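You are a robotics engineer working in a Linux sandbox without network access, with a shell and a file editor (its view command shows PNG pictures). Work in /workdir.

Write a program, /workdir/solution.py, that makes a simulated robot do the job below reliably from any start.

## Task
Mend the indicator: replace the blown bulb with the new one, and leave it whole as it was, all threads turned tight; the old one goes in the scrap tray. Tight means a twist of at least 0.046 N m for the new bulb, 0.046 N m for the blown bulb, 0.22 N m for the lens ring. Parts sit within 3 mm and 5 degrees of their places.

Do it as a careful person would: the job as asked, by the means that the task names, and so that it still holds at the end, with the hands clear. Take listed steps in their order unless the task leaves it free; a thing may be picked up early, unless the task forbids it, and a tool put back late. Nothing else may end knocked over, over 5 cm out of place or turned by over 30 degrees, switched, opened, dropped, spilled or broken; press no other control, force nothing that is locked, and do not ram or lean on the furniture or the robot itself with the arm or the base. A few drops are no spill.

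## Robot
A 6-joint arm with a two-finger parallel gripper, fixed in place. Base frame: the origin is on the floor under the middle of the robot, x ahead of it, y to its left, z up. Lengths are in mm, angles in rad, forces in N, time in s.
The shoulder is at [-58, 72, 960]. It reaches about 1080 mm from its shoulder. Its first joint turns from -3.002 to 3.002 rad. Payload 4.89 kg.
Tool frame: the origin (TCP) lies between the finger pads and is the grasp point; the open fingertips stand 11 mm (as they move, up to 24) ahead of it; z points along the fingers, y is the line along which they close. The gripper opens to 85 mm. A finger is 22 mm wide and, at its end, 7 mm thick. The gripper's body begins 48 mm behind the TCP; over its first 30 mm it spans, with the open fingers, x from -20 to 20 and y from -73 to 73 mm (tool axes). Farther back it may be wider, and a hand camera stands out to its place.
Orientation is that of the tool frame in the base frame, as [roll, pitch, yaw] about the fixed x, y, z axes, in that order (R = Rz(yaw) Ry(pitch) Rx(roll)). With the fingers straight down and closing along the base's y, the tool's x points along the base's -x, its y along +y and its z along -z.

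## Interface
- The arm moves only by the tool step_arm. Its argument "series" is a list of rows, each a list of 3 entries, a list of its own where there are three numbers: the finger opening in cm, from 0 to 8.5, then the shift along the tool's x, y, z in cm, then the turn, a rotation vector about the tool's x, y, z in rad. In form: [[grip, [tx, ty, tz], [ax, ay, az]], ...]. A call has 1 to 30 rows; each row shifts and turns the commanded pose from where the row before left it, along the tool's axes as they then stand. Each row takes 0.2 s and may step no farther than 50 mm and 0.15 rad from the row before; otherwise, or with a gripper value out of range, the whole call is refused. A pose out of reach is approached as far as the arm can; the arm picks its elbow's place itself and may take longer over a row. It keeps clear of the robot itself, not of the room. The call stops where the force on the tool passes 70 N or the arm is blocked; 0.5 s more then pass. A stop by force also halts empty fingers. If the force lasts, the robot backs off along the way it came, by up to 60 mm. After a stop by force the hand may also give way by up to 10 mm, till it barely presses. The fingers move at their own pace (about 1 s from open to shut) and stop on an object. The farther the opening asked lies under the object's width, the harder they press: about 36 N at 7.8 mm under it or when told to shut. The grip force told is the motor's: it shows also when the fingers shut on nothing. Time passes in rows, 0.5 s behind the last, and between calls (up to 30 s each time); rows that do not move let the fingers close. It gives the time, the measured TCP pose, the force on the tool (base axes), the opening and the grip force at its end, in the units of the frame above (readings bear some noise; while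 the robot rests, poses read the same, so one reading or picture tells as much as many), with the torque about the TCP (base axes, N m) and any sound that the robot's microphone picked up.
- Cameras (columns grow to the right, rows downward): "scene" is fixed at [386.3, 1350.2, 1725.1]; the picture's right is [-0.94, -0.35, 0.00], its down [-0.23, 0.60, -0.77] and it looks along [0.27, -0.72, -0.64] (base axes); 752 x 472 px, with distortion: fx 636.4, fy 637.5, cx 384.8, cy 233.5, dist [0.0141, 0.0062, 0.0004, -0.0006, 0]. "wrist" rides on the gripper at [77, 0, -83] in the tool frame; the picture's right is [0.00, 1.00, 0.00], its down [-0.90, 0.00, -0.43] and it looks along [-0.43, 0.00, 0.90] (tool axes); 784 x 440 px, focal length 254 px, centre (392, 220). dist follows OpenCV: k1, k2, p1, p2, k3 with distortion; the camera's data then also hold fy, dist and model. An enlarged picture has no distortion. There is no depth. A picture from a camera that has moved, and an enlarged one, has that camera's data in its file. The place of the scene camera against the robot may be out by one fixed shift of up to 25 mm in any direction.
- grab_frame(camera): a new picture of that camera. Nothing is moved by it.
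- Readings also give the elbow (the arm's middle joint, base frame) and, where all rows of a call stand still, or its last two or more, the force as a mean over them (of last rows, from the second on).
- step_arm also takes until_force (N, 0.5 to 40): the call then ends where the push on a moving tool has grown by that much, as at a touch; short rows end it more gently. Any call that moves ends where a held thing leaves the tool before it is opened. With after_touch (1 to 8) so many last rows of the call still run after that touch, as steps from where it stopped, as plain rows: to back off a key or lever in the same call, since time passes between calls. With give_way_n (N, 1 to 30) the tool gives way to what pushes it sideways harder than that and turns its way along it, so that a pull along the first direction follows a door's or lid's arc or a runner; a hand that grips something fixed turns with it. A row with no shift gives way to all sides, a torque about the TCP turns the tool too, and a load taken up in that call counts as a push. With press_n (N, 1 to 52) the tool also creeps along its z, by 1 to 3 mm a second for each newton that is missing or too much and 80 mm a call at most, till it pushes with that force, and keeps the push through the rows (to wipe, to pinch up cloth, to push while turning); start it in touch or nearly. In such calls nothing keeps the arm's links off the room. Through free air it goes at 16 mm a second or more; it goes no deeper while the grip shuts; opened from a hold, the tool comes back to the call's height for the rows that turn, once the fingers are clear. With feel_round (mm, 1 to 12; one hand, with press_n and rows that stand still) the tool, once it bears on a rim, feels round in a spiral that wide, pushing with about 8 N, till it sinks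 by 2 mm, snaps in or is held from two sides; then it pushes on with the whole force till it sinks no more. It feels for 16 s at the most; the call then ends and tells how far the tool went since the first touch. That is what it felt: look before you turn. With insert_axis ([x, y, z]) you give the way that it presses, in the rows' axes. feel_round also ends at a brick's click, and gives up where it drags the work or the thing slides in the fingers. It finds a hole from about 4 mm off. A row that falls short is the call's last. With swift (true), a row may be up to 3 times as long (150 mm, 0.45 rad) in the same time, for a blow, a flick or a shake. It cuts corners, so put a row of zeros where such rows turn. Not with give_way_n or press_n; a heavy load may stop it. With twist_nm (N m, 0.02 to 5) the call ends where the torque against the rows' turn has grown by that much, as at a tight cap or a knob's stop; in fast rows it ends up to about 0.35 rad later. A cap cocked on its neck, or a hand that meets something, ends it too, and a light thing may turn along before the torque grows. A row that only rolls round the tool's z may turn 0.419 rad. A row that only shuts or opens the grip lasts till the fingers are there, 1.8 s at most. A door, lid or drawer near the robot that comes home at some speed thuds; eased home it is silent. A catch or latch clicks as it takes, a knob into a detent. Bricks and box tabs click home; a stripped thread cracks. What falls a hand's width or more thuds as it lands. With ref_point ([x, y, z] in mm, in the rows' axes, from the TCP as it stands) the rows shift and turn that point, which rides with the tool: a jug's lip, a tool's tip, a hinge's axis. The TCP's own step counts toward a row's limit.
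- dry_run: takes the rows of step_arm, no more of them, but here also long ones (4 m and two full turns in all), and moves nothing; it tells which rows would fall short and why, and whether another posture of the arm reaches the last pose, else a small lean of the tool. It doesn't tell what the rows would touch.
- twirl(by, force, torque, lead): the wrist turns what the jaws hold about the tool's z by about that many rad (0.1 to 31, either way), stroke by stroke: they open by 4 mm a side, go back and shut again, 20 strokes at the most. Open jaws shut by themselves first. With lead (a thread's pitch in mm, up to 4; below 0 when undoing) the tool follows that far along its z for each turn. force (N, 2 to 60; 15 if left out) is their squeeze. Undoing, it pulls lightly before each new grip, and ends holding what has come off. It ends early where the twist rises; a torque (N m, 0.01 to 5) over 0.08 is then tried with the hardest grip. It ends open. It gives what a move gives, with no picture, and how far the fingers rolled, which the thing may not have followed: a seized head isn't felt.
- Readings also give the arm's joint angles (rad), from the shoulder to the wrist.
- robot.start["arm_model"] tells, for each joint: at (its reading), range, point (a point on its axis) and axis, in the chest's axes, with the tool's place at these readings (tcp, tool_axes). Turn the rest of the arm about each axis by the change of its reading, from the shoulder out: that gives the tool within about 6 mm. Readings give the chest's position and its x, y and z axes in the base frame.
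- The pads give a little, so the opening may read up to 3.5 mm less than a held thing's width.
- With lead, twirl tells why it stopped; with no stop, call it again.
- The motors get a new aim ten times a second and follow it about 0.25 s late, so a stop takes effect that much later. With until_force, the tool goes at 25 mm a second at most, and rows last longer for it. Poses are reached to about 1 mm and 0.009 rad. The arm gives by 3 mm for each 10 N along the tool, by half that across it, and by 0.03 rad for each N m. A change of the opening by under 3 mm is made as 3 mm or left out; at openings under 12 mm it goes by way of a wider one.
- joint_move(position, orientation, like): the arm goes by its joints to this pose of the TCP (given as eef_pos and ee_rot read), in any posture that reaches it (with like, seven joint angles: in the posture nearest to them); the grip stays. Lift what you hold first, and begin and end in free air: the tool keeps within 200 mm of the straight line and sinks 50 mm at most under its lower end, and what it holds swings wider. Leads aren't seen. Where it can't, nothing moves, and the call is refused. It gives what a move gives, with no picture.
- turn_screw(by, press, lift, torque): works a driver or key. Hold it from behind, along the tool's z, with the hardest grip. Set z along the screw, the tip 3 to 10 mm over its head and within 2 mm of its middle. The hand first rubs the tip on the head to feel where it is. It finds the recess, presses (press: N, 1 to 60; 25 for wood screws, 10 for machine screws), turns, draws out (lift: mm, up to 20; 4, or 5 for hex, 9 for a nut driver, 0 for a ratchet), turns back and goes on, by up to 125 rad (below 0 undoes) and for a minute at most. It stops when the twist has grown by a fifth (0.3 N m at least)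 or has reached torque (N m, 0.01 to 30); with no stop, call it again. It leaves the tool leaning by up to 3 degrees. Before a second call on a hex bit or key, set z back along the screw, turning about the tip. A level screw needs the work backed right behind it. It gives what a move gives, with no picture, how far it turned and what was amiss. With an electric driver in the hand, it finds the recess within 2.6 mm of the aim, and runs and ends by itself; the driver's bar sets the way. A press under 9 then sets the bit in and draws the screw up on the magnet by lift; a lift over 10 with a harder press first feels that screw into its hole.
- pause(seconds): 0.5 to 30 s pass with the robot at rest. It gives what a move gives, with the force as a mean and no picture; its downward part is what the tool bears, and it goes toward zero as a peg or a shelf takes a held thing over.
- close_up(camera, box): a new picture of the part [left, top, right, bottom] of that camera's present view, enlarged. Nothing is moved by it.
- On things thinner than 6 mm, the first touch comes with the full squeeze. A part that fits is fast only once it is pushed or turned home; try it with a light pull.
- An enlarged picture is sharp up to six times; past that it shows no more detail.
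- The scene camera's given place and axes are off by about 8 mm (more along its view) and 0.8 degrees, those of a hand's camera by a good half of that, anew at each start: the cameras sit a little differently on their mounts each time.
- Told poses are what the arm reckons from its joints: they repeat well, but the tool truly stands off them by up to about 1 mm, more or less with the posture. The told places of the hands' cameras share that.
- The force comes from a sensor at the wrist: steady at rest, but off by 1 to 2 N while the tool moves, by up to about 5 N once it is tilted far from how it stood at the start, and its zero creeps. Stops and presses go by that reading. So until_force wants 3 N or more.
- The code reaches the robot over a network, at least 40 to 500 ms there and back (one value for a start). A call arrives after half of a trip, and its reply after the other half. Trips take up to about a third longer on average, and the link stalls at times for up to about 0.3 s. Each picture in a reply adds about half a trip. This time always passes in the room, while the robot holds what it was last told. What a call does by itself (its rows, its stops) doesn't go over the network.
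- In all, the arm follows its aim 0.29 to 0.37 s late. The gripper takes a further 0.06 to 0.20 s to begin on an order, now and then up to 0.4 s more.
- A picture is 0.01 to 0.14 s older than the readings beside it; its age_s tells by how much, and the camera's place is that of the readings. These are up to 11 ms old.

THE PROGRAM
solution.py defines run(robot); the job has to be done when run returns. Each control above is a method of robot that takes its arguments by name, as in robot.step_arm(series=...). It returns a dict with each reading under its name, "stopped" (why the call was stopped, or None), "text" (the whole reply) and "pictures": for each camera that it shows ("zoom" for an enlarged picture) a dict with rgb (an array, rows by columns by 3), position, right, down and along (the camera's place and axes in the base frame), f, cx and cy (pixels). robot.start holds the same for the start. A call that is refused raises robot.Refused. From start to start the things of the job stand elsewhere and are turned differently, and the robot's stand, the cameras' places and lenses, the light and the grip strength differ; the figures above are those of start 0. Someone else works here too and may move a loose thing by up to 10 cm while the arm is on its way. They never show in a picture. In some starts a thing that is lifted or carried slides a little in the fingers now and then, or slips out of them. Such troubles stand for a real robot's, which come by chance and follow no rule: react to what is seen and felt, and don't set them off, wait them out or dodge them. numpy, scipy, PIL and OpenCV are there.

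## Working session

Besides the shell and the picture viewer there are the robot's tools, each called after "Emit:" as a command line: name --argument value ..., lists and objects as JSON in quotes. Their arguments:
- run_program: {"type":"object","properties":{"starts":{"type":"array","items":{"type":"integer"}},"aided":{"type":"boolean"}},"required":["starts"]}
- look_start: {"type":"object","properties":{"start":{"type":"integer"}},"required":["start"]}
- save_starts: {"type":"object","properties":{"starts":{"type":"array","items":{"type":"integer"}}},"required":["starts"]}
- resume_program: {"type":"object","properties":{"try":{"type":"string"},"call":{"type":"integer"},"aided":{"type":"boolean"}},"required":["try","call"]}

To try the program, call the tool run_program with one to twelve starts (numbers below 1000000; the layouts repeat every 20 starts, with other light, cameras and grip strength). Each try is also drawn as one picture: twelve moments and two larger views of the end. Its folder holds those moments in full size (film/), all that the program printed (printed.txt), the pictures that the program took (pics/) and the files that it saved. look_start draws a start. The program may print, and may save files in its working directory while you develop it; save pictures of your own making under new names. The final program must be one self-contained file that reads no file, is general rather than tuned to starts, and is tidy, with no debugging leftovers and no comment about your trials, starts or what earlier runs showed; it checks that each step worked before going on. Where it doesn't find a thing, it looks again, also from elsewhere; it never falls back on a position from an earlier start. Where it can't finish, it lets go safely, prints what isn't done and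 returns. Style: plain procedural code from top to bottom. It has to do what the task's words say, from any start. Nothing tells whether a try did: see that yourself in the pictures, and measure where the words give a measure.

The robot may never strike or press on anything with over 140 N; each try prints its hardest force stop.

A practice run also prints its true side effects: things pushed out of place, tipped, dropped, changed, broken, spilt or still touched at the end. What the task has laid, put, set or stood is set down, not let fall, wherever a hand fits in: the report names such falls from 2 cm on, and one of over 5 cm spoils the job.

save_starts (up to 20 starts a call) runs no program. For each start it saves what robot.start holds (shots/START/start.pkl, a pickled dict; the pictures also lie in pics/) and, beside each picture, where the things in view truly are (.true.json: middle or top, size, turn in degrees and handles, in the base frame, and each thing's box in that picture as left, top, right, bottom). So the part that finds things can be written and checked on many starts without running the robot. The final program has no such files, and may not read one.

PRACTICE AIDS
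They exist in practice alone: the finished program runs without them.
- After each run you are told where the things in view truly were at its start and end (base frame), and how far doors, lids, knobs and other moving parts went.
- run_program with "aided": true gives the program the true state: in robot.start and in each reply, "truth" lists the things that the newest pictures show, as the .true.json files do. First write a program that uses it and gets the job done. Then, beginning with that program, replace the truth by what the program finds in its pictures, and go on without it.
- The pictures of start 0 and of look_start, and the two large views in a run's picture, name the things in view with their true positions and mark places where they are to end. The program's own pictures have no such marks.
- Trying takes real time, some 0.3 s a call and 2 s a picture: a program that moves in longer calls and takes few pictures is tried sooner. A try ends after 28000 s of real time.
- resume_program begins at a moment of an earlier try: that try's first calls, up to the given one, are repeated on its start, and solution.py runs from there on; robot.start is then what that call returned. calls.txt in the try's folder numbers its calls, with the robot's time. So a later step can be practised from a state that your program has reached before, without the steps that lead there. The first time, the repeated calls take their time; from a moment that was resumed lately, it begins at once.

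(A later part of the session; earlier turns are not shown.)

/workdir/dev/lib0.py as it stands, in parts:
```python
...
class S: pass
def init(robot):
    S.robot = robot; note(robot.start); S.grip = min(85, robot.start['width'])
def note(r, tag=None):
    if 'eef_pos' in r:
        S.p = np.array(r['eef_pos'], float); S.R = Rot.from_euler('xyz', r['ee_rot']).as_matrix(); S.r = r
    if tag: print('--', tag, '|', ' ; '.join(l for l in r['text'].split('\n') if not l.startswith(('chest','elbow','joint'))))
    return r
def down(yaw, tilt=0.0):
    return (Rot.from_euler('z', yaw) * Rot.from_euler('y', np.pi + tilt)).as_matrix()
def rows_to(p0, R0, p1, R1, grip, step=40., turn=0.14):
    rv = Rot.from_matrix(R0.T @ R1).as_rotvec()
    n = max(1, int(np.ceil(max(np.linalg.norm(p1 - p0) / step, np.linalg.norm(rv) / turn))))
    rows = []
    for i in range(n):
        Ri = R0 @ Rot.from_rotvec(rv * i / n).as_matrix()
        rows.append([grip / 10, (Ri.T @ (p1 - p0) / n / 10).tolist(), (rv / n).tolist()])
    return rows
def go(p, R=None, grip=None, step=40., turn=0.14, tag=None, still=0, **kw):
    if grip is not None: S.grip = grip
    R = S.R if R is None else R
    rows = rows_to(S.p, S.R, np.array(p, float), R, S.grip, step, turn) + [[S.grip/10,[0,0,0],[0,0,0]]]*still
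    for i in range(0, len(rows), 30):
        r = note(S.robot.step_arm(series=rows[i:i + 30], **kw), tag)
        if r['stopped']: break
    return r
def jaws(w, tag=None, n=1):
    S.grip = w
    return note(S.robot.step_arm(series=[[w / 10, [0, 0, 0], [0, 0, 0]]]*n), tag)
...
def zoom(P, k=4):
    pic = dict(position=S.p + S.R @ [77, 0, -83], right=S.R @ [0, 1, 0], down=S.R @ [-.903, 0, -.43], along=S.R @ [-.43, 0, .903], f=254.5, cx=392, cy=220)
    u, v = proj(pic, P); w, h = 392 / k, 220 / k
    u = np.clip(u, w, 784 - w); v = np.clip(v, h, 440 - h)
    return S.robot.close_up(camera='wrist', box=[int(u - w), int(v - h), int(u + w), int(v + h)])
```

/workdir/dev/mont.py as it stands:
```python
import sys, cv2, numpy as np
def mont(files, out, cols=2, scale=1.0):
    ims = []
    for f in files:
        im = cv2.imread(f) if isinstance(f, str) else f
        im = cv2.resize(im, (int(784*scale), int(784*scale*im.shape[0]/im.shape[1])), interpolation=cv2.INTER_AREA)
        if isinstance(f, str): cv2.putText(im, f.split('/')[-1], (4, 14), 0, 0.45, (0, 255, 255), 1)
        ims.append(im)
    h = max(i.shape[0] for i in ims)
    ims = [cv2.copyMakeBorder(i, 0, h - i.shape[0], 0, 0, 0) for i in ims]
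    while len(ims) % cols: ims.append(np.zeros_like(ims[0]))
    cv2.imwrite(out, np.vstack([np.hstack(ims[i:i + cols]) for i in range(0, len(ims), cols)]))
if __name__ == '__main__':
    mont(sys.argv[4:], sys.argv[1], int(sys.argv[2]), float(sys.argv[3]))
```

```bash
cd /workdir; d=$(ls -d runs/* | tail -1); cat $d/printed.txt | cut -c1-500 | head -30; python3 dev/mont.py pics/a.png 2 1 $d/pics/*zoom.png
```

```text
-- ring | t: 6.3 ; eef_pos: [699.7, 450.2, 798.9] ; ee_rot: [3.141, 0.004, 3.14] ; ft_force: [0.8, 0.4, 0.1] ; torque: [-0.08, 0.12, 0.0] ; width: 72.5 ; gripper_force: 0.1
-- twirl | t: 17.9 ; eef_pos: [700.3, 449.4, 799.2] ; ee_rot: [-3.14, 0.002, -0.145] ; ft_force: [0.3, 0.3, 0.0] ; mean force: [0.33, 0.27, -0.14] ; torque: [-0.06, 0.06, 0.01] ; width: 73.7 ; gripper_force: 0.2 ; fingers rolled: -3.002 ; strokes: 2
[0.44, 0.88, 0.0, 1.196, 2.075, 1.569, -2.559]
   T indicator lens [700.0, 450.0, 802.0] -90.0 0 [782.0, 823.0] [50.0, 50.0, 41.0]
   T lens ring [700.0, 450.0, 788.0] 82.0 0 [780.0, 796.0] [60.0, 60.0, 16.0]
-- twirl | t: 47.8 ; eef_pos: [701.0, 449.5, 800.4] ; ee_rot: [3.138, 0.004, -0.284] ; ft_force: [0.4, 0.1, -0.1] ; mean force: [0.31, 0.0, -0.06] ; torque: [0.0, 0.05, 0.01] ; width: 73.7 ; gripper_force: 0.1 ; fingers rolled: -3.002 ; strokes: 3
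[0.44, 0.881, 0.0, 1.187, 2.063, 1.571, -2.419]
   T indicator lens [700.0, 450.0, 802.0] -90.0 0 [782.0, 823.0] [50.0, 50.0, 41.0]
   T lens ring [700.0, 450.0, 789.0] -107.0 0 [781.0, 797.0] [60.0, 60.0, 16.0]
-- twirl | t: 77.5 ; eef_pos: [700.2, 449.5, 801.9] ; ee_rot: [3.136, -0.003, -0.421] ; ft_force: [0.5, 0.0, -0.3] ; mean force: [0.55, 0.02, -0.23] ; torque: [-0.01, 0.09, 0.02] ; width: 73.7 ; gripper_force: 0.2 ; fingers rolled: -3.002 ; strokes: 3
[0.442, 0.878, 0.0, 1.192, 2.068, 1.576, -2.279]
   T indicator lens [700.0, 450.0, 802.0] -90.0 0 [782.0, 823.0] [50.0, 50.0, 41.0]
   T lens ring [700.0, 450.0, 790.0] 65.0 0 [782.0, 798.0] [60.0, 60.0, 16.0]
-- twirl | t: 107.3 ; eef_pos: [700.2, 449.3, 803.6] ; ee_rot: [-3.133, -0.005, -0.557] ; ft_force: [0.2, 0.0, -0.2] ; mean force: [0.16, 0.02, -0.12] ; torque: [0.01, 0.03, 0.02] ; width: 73.7 ; gripper_force: 0.1 ; fingers rolled: -3.002 ; strokes: 3
[0.44, 0.871, 0.0, 1.204, 2.086, 1.571, -2.145]
   T indicator lens [700.0, 450.0, 802.0] -90.0 0 [782.0, 823.0] [50.0, 50.0, 41.0]
   T lens ring [700.0, 450.0, 791.0] -124.0 0 [783.0, 799.0] [60.0, 60.0, 16.0]
-- twirl | t: 124.2 ; eef_pos: [699.9, 449.6, 809.4] ; ee_rot: [-3.14, -0.002, -0.038] ; ft_force: [0.4, 0.0, -0.7] ; torque: [-0.02, 0.06, 0.0] ; width: 59.3 ; gripper_force: 35.6 ; fingers rolled: -2.618 ; strokes: 2 ; stopped: it has come off its thread and is still held
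[0.44, 0.866, 0.0, 1.194, 2.063, 1.569, -2.663]
   T indicator lens [700.0, 450.0, 802.0] -90.0 0 [782.0, 823.0] [50.0, 50.0, 41.0]
   T lens ring [700.0, 450.0, 796.0] 26.0 1 [788.0, 805.0] [60.0, 60.0, 16.0]
-- lift | t: 126.5 ; eef_pos: [699.7, 449.5, 853.8] ; ee_rot: [-3.14, -0.002, -0.038] ; ft_force: [0.5, -0.1, -0.9] ; torque: [0.01, 0.08, 0.0] ; width: 59.3 ; gripper_force: 22.1
   T indicator lens [700.0, 450.0, 802.0] -90.0 0 [782.0, 823.0] [50.0, 50.0, 41.0]
   T lens ring [700.0, 450.0, 841.0] 26.0 1 [832.0, 849.0] [60.0, 60.0, 16.0]
-- aside | t: 132.8 ; eef_pos: [580.7, 399.9, 854.4] ; ee_rot: [-3.14, 0.0, -3.14] ; ft_force: [0.8, 0.4, -0.5] ; torque: [-0.05, 0.12, 0.03] ; width: 59.3 ; gripper_force: 22.4
-- aside | t: 134.2 ; eef_pos: [579.7, 400.2, 774.0] ; ee_rot: [-3.14, -0.002, -3.136] ; ft_force: [0.4, 0.4, -0.5] ; torque: [-0.05, 0.06, 0.01] ; width: 59.3 ; gripper_force: 22.4
-- down | t: 136.1 ; eef_pos: [579.6, 400.4, 761.0] ; ee_rot: [-3.14, -0.002, 3.138] ; ft_force: [0.3, 0.3, 0.7] ; torque: [-0.02, 0.08, 0.01] ; width: 59.3 ; gripper_force: 22.0 ; stopped in row 5: the force on the tool changed by as much as was asked; the commanded pose now lies on the row's line, as far along as the tool got
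-- open | t: 137.6 ; eef_pos: [579.6, 400.4, 761.0] ; ee_rot: [-3.14, -0.002, 3.138] ; ft_force: [0.5, -0.1, 0.3] ; mean force: [0.65, 0.06, 0.2] ; torque: [0.01, 0.08, 0.02] ; width: 75.6 ; gripper_force: 0.0
   T indicator lens [700.0, 450.0, 802.0] -90.0 0 [782.0, 823.0] [50.0, 50.0, 41.0]
   T lens ring [579.0, 401.0, 748.0] -152.0 0 [740.0, 756.0] [60.0, 60.0, 16.0]
```

View /workdir/pics/a.png

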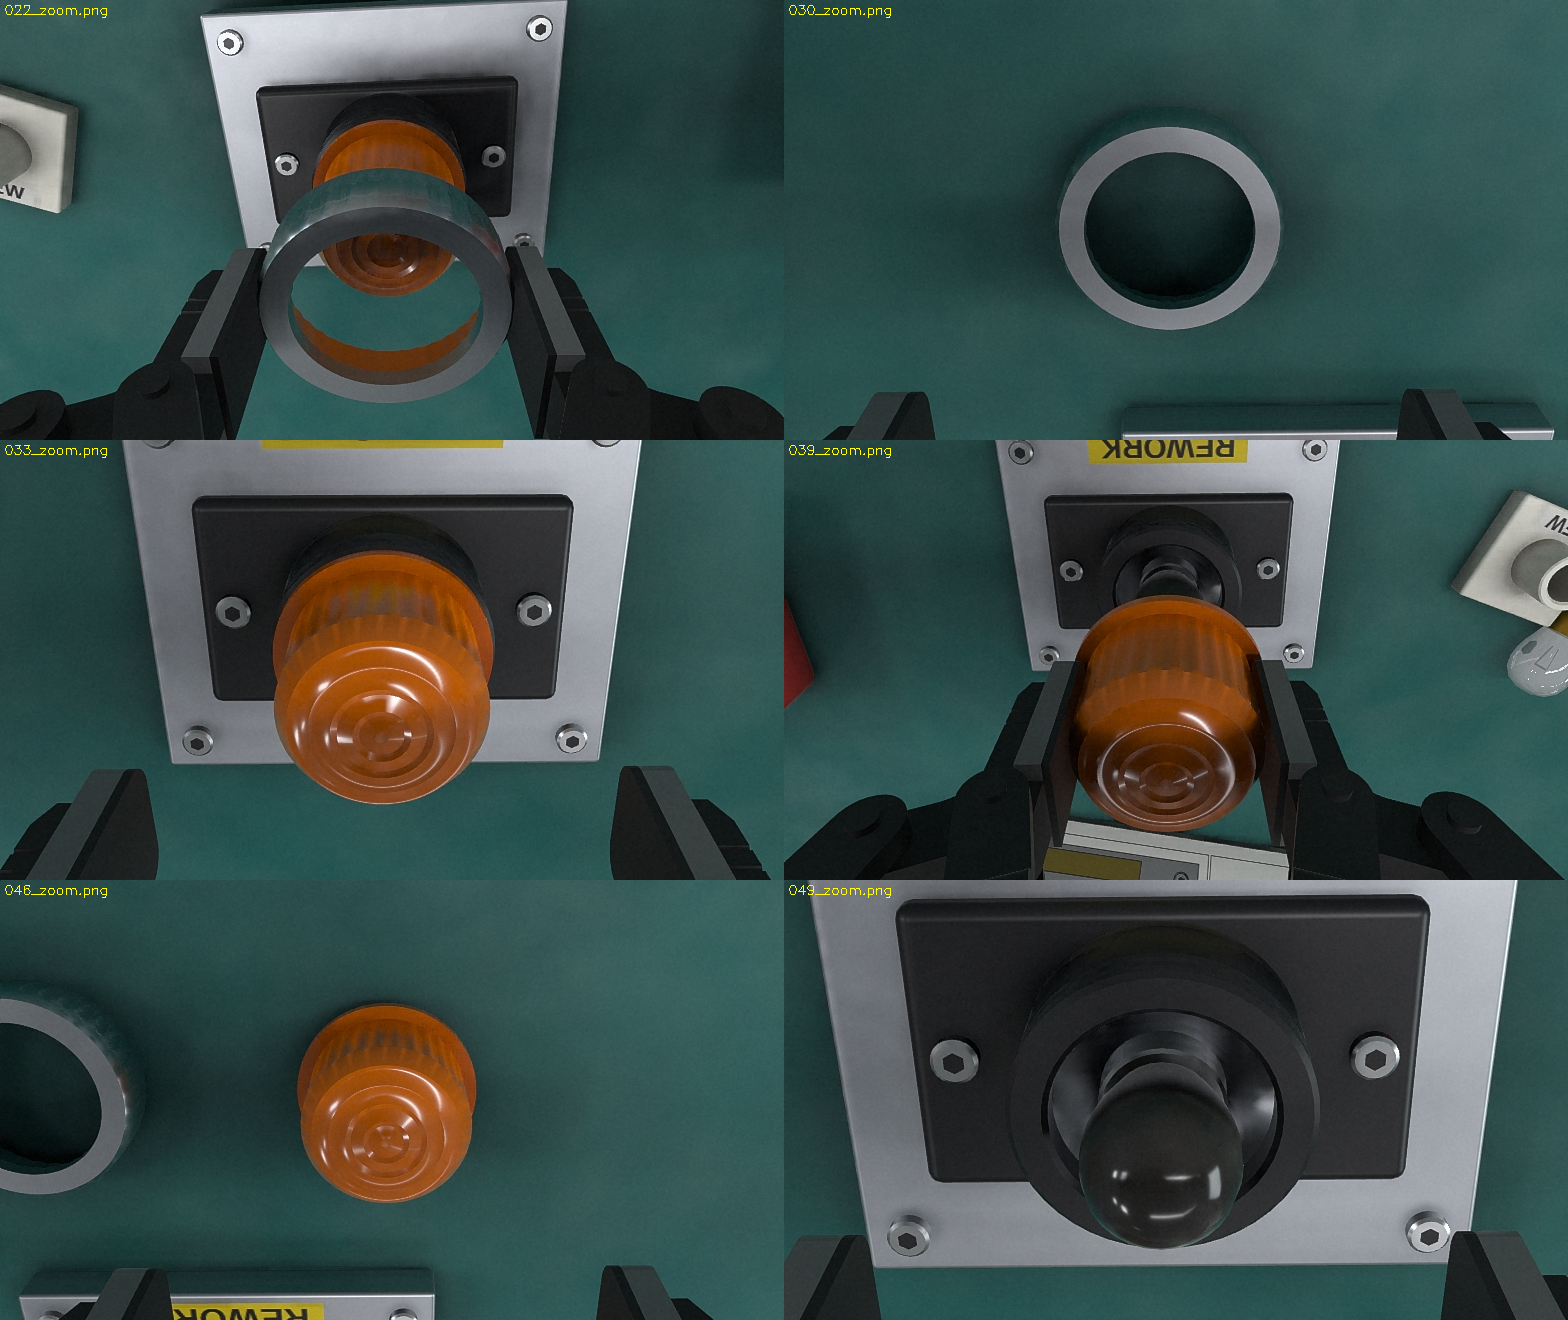

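```bash
cd /workdir; cat >> dev/lib0.py <<'EOF'
def T(*names):
    r = S.robot.grab_frame(camera='wrist')
    for t in r['truth']:
        if t['name'] in names and 'centre' in t: print('   T', t['name'], t['centre'], t['yaw'], t['tilt'], t['foot_top_z'])
    return r
EOF
sed -i 's/S.robot = robot; note(robot.start); S.grip = min(85, robot.start\[.width.\])/S.robot = robot; note(robot.start if "eef_pos" in robot.start else robot.pause(seconds=0.5)); S.grip = min(85, S.r["width"])/' dev/lib0.py
cat > dev/e3.py <<'EOF'
def run(robot):
    init(robot)
    c = np.array([700, 450, 0])
    r = go([c[0], c[1], 812], down(0), grip=45, tag='bulb', step=20)
    jaws(23, 'grip')
    zoom([c[0], c[1], 795], 4)
    for i in range(6):
        r = go(S.p + [0, 0, 0], down(0.35*(i+1)), turn=0.1, tag='turn')
        T('blown bulb')
    r = go(S.p + [0, 0, 10], step=2, tag='lift', until_force=5)
    T('blown bulb')
    r = go(S.p + [0, 0, 30], step=10, tag='lift', until_force=5)
    zoom(S.p+[0,0,-30], 3)
    r = go([720, 210, 860], down(0), tag='tray')
    zoom([720, 210, 760], 2)
    r = go([720, 210, 800], down(0), tag='tray')
    r = go([720, 210, 780], down(0), tag='tray', until_force=3, step=4)
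    jaws(45, 'open')
    r = go([720, 210, 860], down(0), tag='tray')
    T('blown bulb')
    zoom([720, 210, 760], 2)
    r = go([700, 450, 860], down(0))
    r = go([740, 450, 815], down(0))
    zoom([700, 450, 775], 5)
    r = go([700, 450, 815], down(0))
    zoom([700, 450, 775], 5)
EOF
cat dev/lib0.py dev/e3.py > solution.py
```

```text
(no output)
```

Emit:
resume_program --try "004_start0" --call 39 --aided true

```text
start 0: the program ran to its end; ended at 198 s after 32 calls; force stops 0; side effects: none; picture: runs/005_start0/film.png
truly, at the start (base frame, mm): indicator lens middle [700.0, 450.0, 802.0], turned -90.0 degrees; new bulb middle [746.0, 626.0, 751.0], turned 100.0 degrees; lens ring middle [700.0, 450.0, 787.0], turned -90.0 degrees; scrap tray top [720.0, 210.0, 744.0], turned -90.0 degrees
truly, at the end (base frame, mm): indicator lens middle [580.0, 500.0, 760.0], turned -90.0 degrees; new bulb middle [746.0, 626.0, 751.0], turned 100.0 degrees; lens ring middle [579.0, 401.0, 748.0], turned -152.0 degrees; blown bulb middle [719.0, 209.0, 768.0], turned -103.0 degrees; scrap tray top [720.0, 210.0, 744.0], turned -90.0 degrees; spare holder middle [706.0, 607.0, 754.0], turned -112.0 degrees; scrap tray middle [720.0, 210.0, 757.0], turned -90.0 degrees; leaflet middle [990.0, 514.0, 873.0], turned -103.0 degrees
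rn | t: 169.8 ; eef_pos: [700.3, 449.8, 812.9] ; ee_rot: [3.138, 0.002, -2.091] ; ft_force: [0.4, -0.1, 2.4] ; torque: [-0.05, 0.09, 0.02] ; width: 24.5 ; gripper_force: 4.0
   T blown bulb [700.0, 450.0, 791.0] -43.0 0 [767.0, 815.0]
-- turn | t: 172.0 ; eef_pos: [700.2, 449.8, 813.0] ; ee_rot: [3.141, -0.005, -1.742] ; ft_force: [0.6, 0.8, 2.5] ; torque: [-0.06, 0.11, 0.02] ; width: 24.5 ; gripper_force: 3.1
   T blown bulb [700.0, 450.0, 791.0] -23.0 0 [767.0, 815.0]
-- turn | t: 174.1 ; eef_pos: [700.2, 449.8, 813.1] ; ee_rot: [3.138, 0.002, -1.395] ; ft_force: [0.1, 0.2, 2.8] ; torque: [-0.06, 0.01, 0.0] ; width: 24.5 ; gripper_force: 3.6
   T blown bulb [700.0, 450.0, 791.0] -4.0 0 [767.0, 815.0]
-- turn | t: 176.1 ; eef_pos: [700.1, 450.1, 813.0] ; ee_rot: [-3.14, 0.002, -1.039] ; ft_force: [-0.3, -0.1, 2.8] ; torque: [0.01, 0.05, 0.01] ; width: 24.5 ; gripper_force: 3.2
   T blown bulb [700.0, 450.0, 791.0] 17.0 0 [767.0, 815.0]
-- lift | t: 178.5 ; eef_pos: [700.4, 449.4, 822.2] ; ee_rot: [-3.14, 0.002, -1.04] ; ft_force: [0.7, 0.4, -0.7] ; torque: [-0.06, 0.1, -0.01] ; width: 24.5 ; gripper_force: 3.2
   T blown bulb [701.0, 450.0, 800.0] 17.0 1 [776.0, 824.0]
-- lift | t: 181.0 ; eef_pos: [700.3, 449.3, 852.1] ; ee_rot: [-3.14, 0.002, -1.04] ; ft_force: [0.3, 0.1, -0.5] ; torque: [-0.03, 0.07, 0.0] ; width: 24.5 ; gripper_force: 2.9
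-- tray | t: 185.5 ; eef_pos: [720.6, 209.9, 860.7] ; ee_rot: [3.14, 0.0, 3.14] ; ft_force: [1.0, 0.2, -0.4] ; torque: [-0.03, 0.17, 0.0] ; width: 24.5 ; gripper_force: 3.1
-- tray | t: 187.2 ; eef_pos: [719.8, 209.9, 799.1] ; ee_rot: [3.141, -0.002, 3.141] ; ft_force: [0.3, 0.3, 0.1] ; torque: [-0.05, 0.04, 0.01] ; width: 24.5 ; gripper_force: 2.8
-- tray | t: 188.9 ; eef_pos: [719.8, 209.8, 789.6] ; ee_rot: [3.141, -0.002, 3.141] ; ft_force: [0.6, 0.1, -0.3] ; torque: [-0.01, 0.11, 0.01] ; width: 24.0 ; gripper_force: 3.1 ; stopped in row 5: the force on the tool changed by as much as was asked; the commanded pose now lies on the row's line, as far along as the tool got
-- open | t: 190.5 ; eef_pos: [719.9, 209.9, 789.7] ; ee_rot: [3.141, -0.002, 3.141] ; ft_force: [0.4, 0.3, -0.1] ; mean force: [0.44, 0.29, -0.12] ; torque: [-0.04, 0.08, 0.0] ; width: 44.9 ; gripper_force: 0.0
-- tray | t: 191.7 ; eef_pos: [719.4, 210.1, 860.2] ; ee_rot: [-3.136, 0.009, -3.142] ; ft_force: [0.3, 0.1, -0.6] ; torque: [-0.01, 0.06, 0.0] ; width: 44.9 ; gripper_force: 0.1
   T blown bulb [719.0, 209.0, 768.0] -103.0 1 [744.0, 792.0]
```

```bash
cd /workdir; d=$(ls -d runs/* | tail -1); echo $d; cat $d/printed.txt | cut -c1-300 | head -16; python3 dev/mont.py pics/a.png 2 1 $(ls $d/pics/*zoom.png | tail -6)
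```

```text
runs/005_start0
-- bulb | t: 161.3 ; eef_pos: [700.4, 450.5, 811.8] ; ee_rot: [-3.138, -0.004, -3.137] ; ft_force: [0.4, 0.6, 0.1] ; torque: [-0.08, 0.05, 0.01] ; width: 45.1 ; gripper_force: 0.0
-- grip | t: 163.7 ; eef_pos: [700.4, 449.5, 812.1] ; ee_rot: [3.141, 0.002, -3.138] ; ft_force: [-0.2, -0.7, 0.0] ; mean force: [0.34, -0.63, 0.12] ; torque: [-0.07, 0.03, 0.0] ; width: 24.7 ; gripper_force: 2.8 ; stopped in row 1: the held thing left the tool; the commanded pose is now the measure
-- turn | t: 165.5 ; eef_pos: [700.4, 449.6, 812.3] ; ee_rot: [3.139, 0.004, -2.873] ; ft_force: [0.4, 0.3, -0.2] ; torque: [-0.02, 0.11, -0.04] ; width: 24.0 ; gripper_force: 13.8 ; stopped in row 4: the held thing left the tool; the commanded pose is now the measured one
   T blown bulb [700.0, 450.0, 790.0] -87.0 0 [766.0, 814.0]
-- turn | t: 167.8 ; eef_pos: [700.3, 449.8, 812.8] ; ee_rot: [-3.136, 0.0, -2.443] ; ft_force: [0.6, 0.2, 0.1] ; torque: [0.05, 0.12, 0.0] ; width: 24.5 ; gripper_force: 2.6
   T blown bulb [700.0, 450.0, 790.0] -63.0 0 [766.0, 814.0]
-- turn | t: 169.8 ; eef_pos: [700.3, 449.8, 812.9] ; ee_rot: [3.138, 0.002, -2.091] ; ft_force: [0.4, -0.1, 2.4] ; torque: [-0.05, 0.09, 0.02] ; width: 24.5 ; gripper_force: 4.0
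   T blown bulb [700.0, 450.0, 791.0] -43.0 0 [767.0, 815.0]
-- turn | t: 172.0 ; eef_pos: [700.2, 449.8, 813.0] ; ee_rot: [3.141, -0.005, -1.742] ; ft_force: [0.6, 0.8, 2.5] ; torque: [-0.06, 0.11, 0.02] ; width: 24.5 ; gripper_force: 3.1
   T blown bulb [700.0, 450.0, 791.0] -23.0 0 [767.0, 815.0]
-- turn | t: 174.1 ; eef_pos: [700.2, 449.8, 813.1] ; ee_rot: [3.138, 0.002, -1.395] ; ft_force: [0.1, 0.2, 2.8] ; torque: [-0.06, 0.01, 0.0] ; width: 24.5 ; gripper_force: 3.6
   T blown bulb [700.0, 450.0, 791.0] -4.0 0 [767.0, 815.0]
-- turn | t: 176.1 ; eef_pos: [700.1, 450.1, 813.0] ; ee_rot: [-3.14, 0.002, -1.039] ; ft_force: [-0.3, -0.1, 2.8] ; torque: [0.01, 0.05, 0.01] ; width: 24.5 ; gripper_force: 3.2
   T blown bulb [700.0, 450.0, 791.0] 17.0 0 [767.0, 815.0]
-- lift | t: 178.5 ; eef_pos: [700.4, 449.4, 822.2] ; ee_rot: [-3.14, 0.002, -1.04] ; ft_force: [0.7, 0.4, -0.7] ; torque: [-0.06, 0.1, -0.01] ; width: 24.5 ; gripper_force: 3.2
   T blown bulb [701.0, 450.0, 800.0] 17.0 1 [776.0, 824.0]
```

View /workdir/pics/a.png

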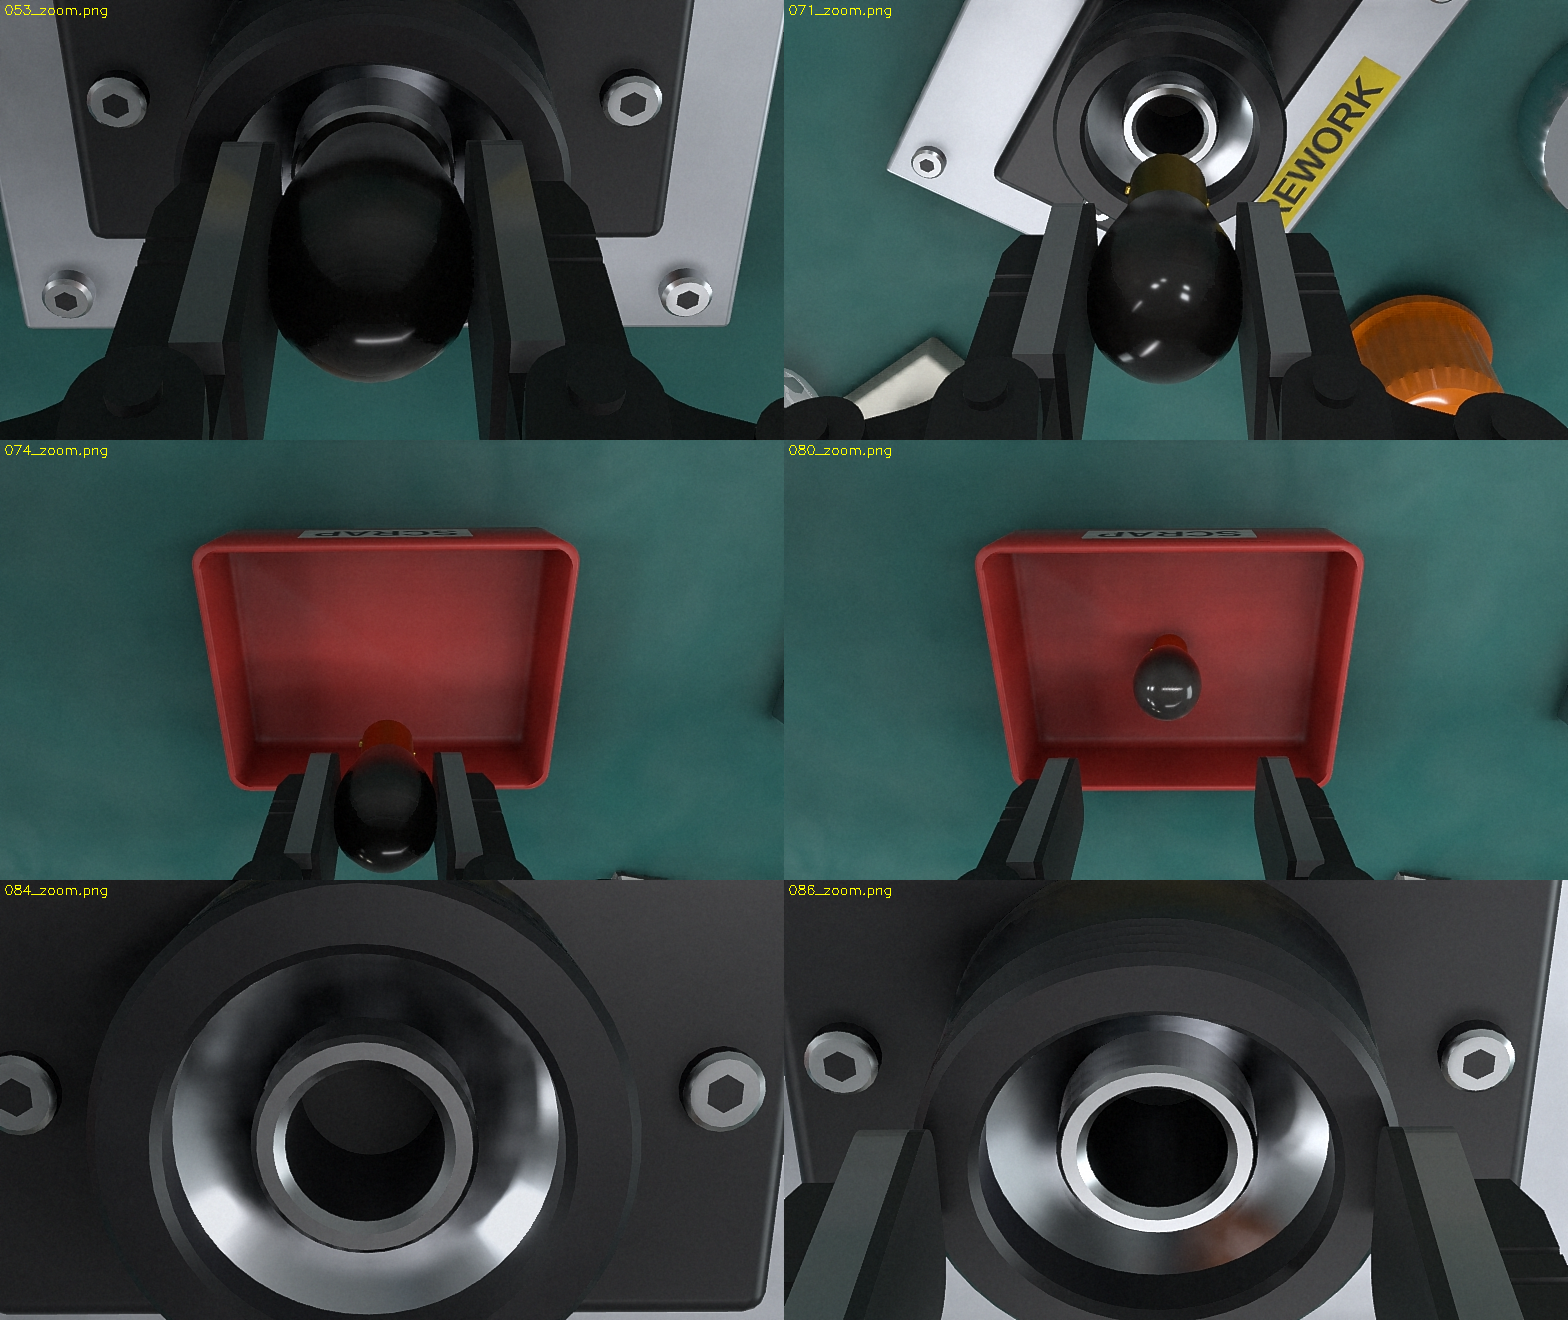

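```bash
cd /workdir; tail -3 runs/005_start0/calls.txt; cat >> dev/lib0.py <<'EOF'
def fine(p, R, n=4, tol=0.3, verbose=False):
    for i in range(n):
        e = np.array(p) - S.p; er = Rot.from_matrix(S.R.T @ R).as_rotvec()
        if verbose: print('   err', e, er * 1000)
        if np.linalg.norm(e) < tol and np.linalg.norm(er) < 0.003: break
        go(p, R)
def short(r, tag=''):
    print(tag, 'p', S.p, 'yaw %.2f' % r['ee_rot'][2], 'F', r.get('mean force', r['ft_force']), 'Tz', r['torque'][2], 'w', r['width'], r['gripper_force'], r['stopped'] or '', [l for l in r['text'].split('\n') if l.startswith(('sound', 'heard', 'fingers', 'twist', 'felt'))])
EOF
cat > dev/e4.py <<'EOF'
def run(robot):
    init(robot)
    go([700, 450, 860], down(0)); fine([700, 450, 860], down(0), 6, verbose=True)
    go([719, 209, 860], down(0)); fine([719, 209, 860], down(0), 6, verbose=True)
    go([719, 209, 790], down(0), step=20); fine([719, 209, 790], down(0), 4, verbose=True)
    short(jaws(20), 'grip')
    go([719, 209, 850], down(0)); go([700, 450, 850], down(1.5)); short(go([700, 450, 835], down(1.5)))
    fine([700, 450, 835], down(1.5), verbose=True)
    T('blown bulb')
    for z in (831, 829, 827, 825, 820, 816, 814, 813, 812):
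        r = go([S.p[0], S.p[1], z], S.R, still=3); short(r, 'in')
        if r['ft_force'][2] > 6: break
    T('blown bulb')
    for i in range(22):
        r = note(robot.step_arm(series=[[2.0, [0, 0, 0], [0, 0, 0.12]]] + [[2.0, [0,0,0], [0,0,0]]] * 3)); short(r, 'turn')
        if i % 3 == 2: T('blown bulb')
    print(r['text'])
EOF
cat dev/lib0.py dev/e4.py > solution.py
```

```text
69 196.6 s close_up
70 198.0 s step_arm
71 198.2 s close_up
```

Emit:
resume_program --try "005_start0" --call 71 --aided true

```text
start 0: the program ran to its end; ended at 290 s after 67 calls; force stops 0; side effects: rw bulb blown is still touched; picture: runs/006_start0/film.png
truly, at the start (base frame, mm): indicator lens middle [700.0, 450.0, 802.0], turned -90.0 degrees; new bulb middle [746.0, 626.0, 751.0], turned 100.0 degrees; lens ring middle [700.0, 450.0, 787.0], turned -90.0 degrees; scrap tray top [720.0, 210.0, 744.0], turned -90.0 degrees
truly, at the end (base frame, mm): indicator lens middle [580.0, 500.0, 760.0], turned -90.0 degrees; new bulb middle [746.0, 626.0, 751.0], turned 100.0 degrees; lens ring middle [579.0, 401.0, 748.0], turned -152.0 degrees; blown bulb middle [700.0, 450.0, 790.0], turned -107.0 degrees; scrap tray top [720.0, 210.0, 744.0], turned -90.0 degrees; spare holder middle [706.0, 607.0, 754.0], turned -112.0 degrees; scrap tray middle [720.0, 210.0, 757.0], turned -90.0 degrees; leaflet middle [990.0, 514.0, 873.0], turned -103.0 degrees

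turn p [699.8 449.4 812.2] yaw -2.00 F [1.42, -2.41, 0.24] Tz -0.01 w 24.5 20.6  []
   T blown bulb [700.0, 450.0, 791.0] -37.0 0 [767.0, 815.0]
turn p [699.8 449.4 812.1] yaw -2.13 F [1.54, -2.35, 0.05] Tz 0.03 w 24.5 21.0  []
turn p [699.8 449.4 812. ] yaw -2.24 F [0.8, -0.65, 0.34] Tz 0.01 w 24.5 20.7  []
turn p [699.8 449.4 812. ] yaw -2.37 F [0.65, -0.53, -0.23] Tz 0.01 w 24.5 20.9  []
   T blown bulb [700.0, 450.0, 791.0] -57.0 0 [767.0, 815.0]
turn p [699.8 449.4 811.9] yaw -2.49 F [0.87, -0.96, 0.04] Tz 0.02 w 24.5 21.6  []
turn p [700.  449.6 811.9] yaw -2.61 F [0.48, 0.13, -0.25] Tz 0.02 w 24.5 21.2  []
turn p [700.  449.6 811.8] yaw -2.73 F [0.96, 0.07, -0.14] Tz 0.05 w 24.5 21.4  []
   T blown bulb [700.0, 450.0, 790.0] -78.0 0 [766.0, 814.0]
turn p [700.  449.6 811.8] yaw -2.85 F [1.0, 0.5, -0.08] Tz 0.13 w 24.5 20.7  []
turn p [699.9 449.6 811.8] yaw -2.97 F [0.68, 0.43, -0.16] Tz 0.09 w 24.5 21.3  []
turn p [699.9 449.6 811.8] yaw -3.08 F [1.99, 0.47, 0.32] Tz 0.32 w 24.5 21.8  []
   T blown bulb [700.0, 450.0, 790.0] -99.0 0 [766.0, 814.0]
turn p [699.9 449.7 811.8] yaw 3.08 F [1.12, 0.86, 0.04] Tz 0.18 w 24.5 21.7  []
turn p [699.9 449.8 811.9] yaw 2.96 F [0.08, 0.06, 0.07] Tz 0.4 w 24.5 22.2  []
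turn p [699.8 449.8 812. ] yaw 2.83 F [-1.96, -1.28, 0.27] Tz 0.24 w 24.7 21.0  []
   T blown bulb [700.0, 450.0, 790.0] -107.0 0 [766.0, 814.0]
turn p [699.9 449.8 812. ] yaw 2.71 F [0.0, 0.32, 0.1] Tz 0.22 w 24.5 20.6  []
turn p [699.8 449.9 812. ] yaw 2.60 F [0.46, 0.34, 0.09] Tz 0.33 w 24.5 20.1  []
turn p [699.8 450.1 812. ] yaw 2.48 F [-1.61, -0.95, 0.06] Tz 0.25 w 24.7 20.3  []
   T blown bulb [700.0, 450.0, 790.0] -107.0 0 [766.0, 814.0]
turn p [700.  449.8 812. ] yaw 2.35 F [0.5, -0.61, -0.26] Tz 0.23 w 24.7 20.0  []
turn p [700. 450. 812.] yaw 2.24 F [0.33, 0.1, -0.31] Tz 0.32 w 24.0 19.6  []
turn p [700. 450. 812.] yaw 2.12 F [0.35, 0.08, -0.12] Tz 0.27 w 24.5 19.6  []
   T blown bulb [700.0, 450.0, 790.0] -107.0 0 [766.0, 814.0]
turn p [700. 450. 812.] yaw 2.00 F [0.41, 0.31, -0.19] Tz 0.26 w 24.5 19.8  []
t: 289.5
eef_pos: [700.0, 450.0, 812.0]
ee_rot: [3.142, 0.002, 1.999]
ft_force: [0.2, 0.1, -0.1]
mean force: [0.41, 0.31, -0.19]
torque: [0.0, 0.0, 0.26]
width: 24.5
gripper_force: 19.8
joint angles: [0.442, 0.864, 0.0, 1.189, 2.054, 1.573, 1.585]
elbow: [349.0, 144.0, 1235.7]
joints allow a turn about the tool's z of: [1.396, -4.538]
chest position: [-0.2, 0.1, 959.9]
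chest axes: [[1.0, 0.0, 0.0], [0.0, 1.0, 0.0], [0.0, 0.0, 1.0]]
```

```bash
cd /workdir; d=$(ls -d runs/* | tail -1); echo $d; cat $d/printed.txt | cut -c1-200 | head -48
```

```text
runs/006_start0
   err [0.2 0.4 0.3] [ 6.59 -0.01  1.59]
   err [-0.5 -0.9  0.5] [-1.59  3.    1.59]
   err [-0.1  0.6 -0.9] [-3.59 -2.    1.6 ]
   err [ 0.5 -0.3 -0.1] [ 7.59 -0.01  2.59]
   err [0.3 0.6 0.1] [-5.57 -5.02 -7.58]
   err [-0.8  0.2  0.2] [-1.59  3.    2.59]
   err [0.3 0.  0.9] [8.59 1.99 1.6 ]
   err [ 0.2 -0.3  1. ] [-5.58 -4.02 -6.58]
   err [-0.1  0.6 -0.5] [5.59 2.   1.6 ]
   err [ 0.4 -0.3 -0.3] [-5.6 -3.   1.6]
   err [-1.   0.2  0.5] [-1.59  5.    1.59]
   err [ 0.4 -0.3 -0.8] [ 3.59 -7.    1.58]
   err [0.1 0.4 0.2] [-1.59  2.    1.59]
   err [-0.8  0.1  0.3] [ 5.59 -2.    1.59]
   err [ 0.5 -0.3 -0.9] [-3.59  2.    1.59]
   err [0.2 0.4 0.1] [-1.59  2.    1.59]
grip p [719.2 209.2 790.2] yaw 3.13 F [0.3, 0.44, 0.09] Tz 0.01 w 24.5 17.1  []
 p [700.  449.8 834.4] yaw -1.64 F [0.4, 0.3, 0.0] Tz 0.01 w 24.5 16.9  []
   err [0.  0.2 0.6] [-1.59  2.    0.59]
   err [ 0.1  0.1 -0.8] [-1.59  2.    0.59]
   err [-0.2 -0.1  0.5] [ 6.59 -2.01  1.59]
   err [ 0.2  0.2 -0.6] [-1.59  2.    0.59]
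   T blown bulb [700.0, 451.0, 813.0] -17.0 1 [789.0, 838.0]
in p [700.  450.1 831.4] yaw -1.64 F [0.46, 0.47, -0.09] Tz 0.01 w 24.5 17.6  []
in p [699.8 450.  828.5] yaw -1.64 F [0.42, 0.12, -0.03] Tz 0.02 w 24.5 17.2  []
in p [699.9 450.  827.7] yaw -1.64 F [0.37, 0.19, 0.01] Tz 0.02 w 24.5 17.3  []
in p [699.9 449.3 825.7] yaw -1.64 F [-0.49, -1.26, 2.64] Tz 0.02 w 24.5 16.9  []
in p [700.1 449.4 818.8] yaw -1.64 F [-1.21, -0.76, 0.19] Tz 0.01 w 24.5 17.2  []
in p [699.8 449.4 815.9] yaw -1.64 F [0.04, -0.14, 0.15] Tz 0.0 w 24.5 17.4  []
in p [700.  449.1 814.1] yaw -1.64 F [0.67, 0.08, 0.07] Tz 0.01 w 24.5 17.7  []
in p [699.9 449.5 813.1] yaw -1.64 F [0.44, 0.34, -0.02] Tz 0.02 w 24.5 17.5  []
in p [699.8 449.3 812.4] yaw -1.65 F [1.33, -1.47, 0.52] Tz 0.01 w 24.5 20.8  []
   T blown bulb [700.0, 450.0, 791.0] -17.0 0 [767.0, 815.0]
turn p [699.8 449.3 812.3] yaw -1.77 F [1.35, -2.53, 0.17] Tz 0.01 w 24.5 21.1  []
turn p [699.8 449.4 812.2] yaw -1.89 F [1.5, -2.52, -0.02] Tz 0.01 w 24.5 20.9  []
turn p [699.8 449.4 812.2] yaw -2.00 F [1.42, -2.41, 0.24] Tz -0.01 w 24.5 20.6  []
   T blown bulb [700.0, 450.0, 791.0] -37.0 0 [767.0, 815.0]
turn p [699.8 449.4 812.1] yaw -2.13 F [1.54, -2.35, 0.05] Tz 0.03 w 24.5 21.0  []
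turn p [699.8 449.4 812. ] yaw -2.24 F [0.8, -0.65, 0.34] Tz 0.01 w 24.5 20.7  []
turn p [699.8 449.4 812. ] yaw -2.37 F [0.65, -0.53, -0.23] Tz 0.01 w 24.5 20.9  []
   T blown bulb [700.0, 450.0, 791.0] -57.0 0 [767.0, 815.0]
turn p [699.8 449.4 811.9] yaw -2.49 F [0.87, -0.96, 0.04] Tz 0.02 w 24.5 21.6  []
turn p [700.  449.6 811.9] yaw -2.61 F [0.48, 0.13, -0.25] Tz 0.02 w 24.5 21.2  []
turn p [700.  449.6 811.8] yaw -2.73 F [0.96, 0.07, -0.14] Tz 0.05 w 24.5 21.4  []
   T blown bulb [700.0, 450.0, 790.0] -78.0 0 [766.0, 814.0]
turn p [700.  449.6 811.8] yaw -2.85 F [1.0, 0.5, -0.08] Tz 0.13 w 24.5 20.7  []
turn p [699.9 449.6 811.8] yaw -2.97 F [0.68, 0.43, -0.16] Tz 0.09 w 24.5 21.3  []
turn p [699.9 449.6 811.8] yaw -3.08 F [1.99, 0.47, 0.32] Tz 0.32 w 24.5 21.8  []
```

```bash
cd /workdir; python3 - <<'EOF'
s=open('dev/lib0.py').read()
s=s.replace("S.grip = min(85, S.r[\"width\"])","S.grip = min(85, S.r[\"width\"]); S.cp, S.cR = S.p, S.R")
s=s.replace("""    R = S.R if R is None else R
    rows = rows_to(S.p, S.R, np""","""    R = S.cR if R is None else R
    rows = rows_to(S.cp, S.cR, np""")
s=s.replace("""        if r['stopped']: break
    return r""","""        if r['stopped']: break
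    S.cp, S.cR = (S.p, S.R) if r['stopped'] else (np.array(p, float), R)
    return r""")
open('dev/lib0.py','w').write(s)
EOF
cat > dev/e5.py <<'EOF'
def run(robot):
    init(robot)
    jaws(50)
    go([700, 450, 870]); go([580, 500, 870], down(0), grip=62); go([580, 500, 773], step=25)
    short(jaws(37), 'lens')
    go([580, 500, 865]); go([700, 450, 865]); go([700, 450, 820], step=20, still=2); print(S.p)
    short(go([700, 450, 810], step=2, until_force=3), 'lens down')
    jaws(62); go([700, 450, 870])
    T('indicator lens', 'lens ring')
    go([579, 401, 870], grip=78); go([579, 401, 762], step=25)
    short(jaws(53), 'ring')
    go([579, 401, 850]); go([700, 450, 850], down(2.5)); T('indicator lens', 'lens ring')
    for z in (830, 815, 810, 808, 806, 805, 804, 803, 802):
        r = go([700, 450, z], still=3, step=8); short(r, 'in')
        if r['ft_force'][2] > 6: break
    T('indicator lens', 'lens ring')
    for i in range(3):
        r = note(robot.step_arm(series=[[5.3, [0, 0, 0.0127], [0, 0, 0.4]]] * 4 + [[5.3, [0,0,0], [0,0,0]]] * 3)); short(r, 'turn')
        T('indicator lens', 'lens ring')
    r = note(robot.twirl(by=12, lead=2, torque=0.3), 'twirl')
    T('indicator lens', 'lens ring')
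    print(r['joint angles'])
    r = note(robot.step_arm(series=[[7.0, [0, 0, 0], [0, 0, -0.4]]] * 2 + [[7.0, [0,0,0], [0,0,0]]] * 3)); short(r, 'back')
    short(jaws(52), 'ring')
    for i in range(14):
        r = note(robot.step_arm(series=[[5.2, [0, 0, 0], [0, 0, 0.03]]] + [[5.2, [0,0,0], [0,0,0]]] * 3)); short(r, 'turn')
        if i % 3 == 2: T('lens ring')
EOF
cat dev/lib0.py dev/e5.py > solution.py; tail -1 runs/006_start0/calls.txt
```

```text
138 289.5 s step_arm
```

Emit:
resume_program --try "006_start0" --call 138 --aided true

```text
start 0: the program ran to its end; ended at 423 s after 56 calls; force stops 0; side effects: rw ring is still touched; picture: runs/007_start0/film.png
truly, at the start (base frame, mm): indicator lens middle [700.0, 450.0, 802.0], turned -90.0 degrees; new bulb middle [746.0, 626.0, 751.0], turned 100.0 degrees; lens ring middle [700.0, 450.0, 787.0], turned -90.0 degrees; scrap tray top [720.0, 210.0, 744.0], turned -90.0 degrees
truly, at the end (base frame, mm): indicator lens middle [700.0, 451.0, 802.0], turned -90.0 degrees; new bulb middle [746.0, 626.0, 751.0], turned 100.0 degrees; lens ring middle [700.0, 450.0, 787.0], turned -16.0 degrees; spare holder middle [706.0, 607.0, 754.0], turned -112.0 degrees; scrap tray middle [720.0, 210.0, 757.0], turned -90.0 degrees; leaflet middle [990.0, 514.0, 873.0], turned -103.0 degrees
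700.0, 450.0, 790.0] -100.0 0 [782.0, 798.0]
turn p [700.  449.5 804. ] yaw 2.44 F [-0.49, -3.59, 5.52] Tz 0.04 w 59.3 21.3  []
   T indicator lens [700.0, 451.0, 802.0] -90.0 0 [782.0, 823.0]
   T lens ring [700.0, 450.0, 790.0] 168.0 0 [782.0, 798.0]
turn p [700.2 449.6 803.4] yaw 0.84 F [-0.24, -3.66, 5.74] Tz 0.06 w 59.3 21.4  []
   T indicator lens [700.0, 451.0, 802.0] -90.0 0 [782.0, 823.0]
   T lens ring [700.0, 450.0, 789.0] 76.0 0 [781.0, 797.0]
-- twirl | t: 392.3 ; eef_pos: [700.1, 449.3, 801.4] ; ee_rot: [3.133, -0.014, -2.864] ; ft_force: [0.5, 0.4, -0.4] ; mean force: [0.48, 0.36, -0.27] ; torque: [-0.04, 0.1, 0.01] ; width: 73.2 ; gripper_force: 0.0 ; fingers rolled: 7.854 ; strokes: 5 ; stopped: the twist at the wrist rose to the torque asked for
   T indicator lens [700.0, 451.0, 802.0] -90.0 0 [782.0, 823.0]
   T lens ring [700.0, 450.0, 787.0] -16.0 0 [779.0, 795.0]
[0.436, 0.881, 0.0, 1.183, 2.051, 1.559, 0.159]
back p [700.1 449.2 801.2] yaw -2.07 F [0.51, 0.31, 0.21] Tz -0.02 w 70.3 0.1  []
ring p [700.1 449.1 801.3] yaw -2.06 F [0.57, 0.17, 0.46] Tz 0.22 w 59.3 27.7  []
turn p [700.2 449.3 801.2] yaw -2.08 F [0.86, 0.05, 0.43] Tz 0.6 w 59.3 28.4  []
turn p [700.2 449.3 801.1] yaw -2.11 F [0.48, 0.31, 0.19] Tz 0.48 w 59.5 28.5  []
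turn p [700.2 449.4 801. ] yaw -2.14 F [0.64, 0.09, 0.14] Tz 0.51 w 59.5 28.3  []
   T lens ring [700.0, 450.0, 787.0] -16.0 0 [779.0, 795.0]
turn p [700.2 449.5 800.9] yaw -2.17 F [0.65, 0.03, 0.0] Tz 0.54 w 59.5 28.7  []
turn p [700.4 449.6 801. ] yaw -2.21 F [0.73, 0.54, 0.04] Tz 0.24 w 59.5 28.5  []
turn p [700.4 449.6 801.1] yaw -2.23 F [0.63, 0.26, 0.0] Tz 0.41 w 59.5 28.7  []
   T lens ring [700.0, 450.0, 787.0] -16.0 0 [779.0, 795.0]
turn p [700.4 449.6 801.3] yaw -2.26 F [0.29, 0.12, -0.1] Tz 0.39 w 59.5 28.1  []
turn p [700.5 449.8 801.5] yaw -2.29 F [3.05, 1.23, -0.2] Tz 0.29 w 59.3 27.7  []
turn p [700.6 449.8 801.6] yaw -2.32 F [3.44, 1.6, -0.25] Tz 0.43 w 59.3 27.4  []
   T lens ring [700.0, 450.0, 787.0] -16.0 0 [779.0, 795.0]
turn p [700.2 449.4 801.8] yaw -2.35 F [2.82, -0.02, -0.04] Tz 0.48 w 59.3 27.4  []
turn p [700.5 449.7 801.8] yaw -2.38 F [1.92, 0.94, 0.08] Tz 0.43 w 59.3 27.3  []
turn p [700.3 449.4 801.8] yaw -2.41 F [3.15, 1.01, 0.04] Tz 0.47 w 59.3 28.4  []
   T lens ring [700.0, 450.0, 787.0] -16.0 0 [779.0, 795.0]
turn p [700.2 449.3 801.7] yaw -2.44 F [0.71, -0.07, 0.07] Tz 0.18 w 59.5 27.9  []
turn p [700.1 449.3 801.6] yaw -2.47 F [0.74, -0.05, 0.09] Tz 0.38 w 59.5 28.3  []
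```

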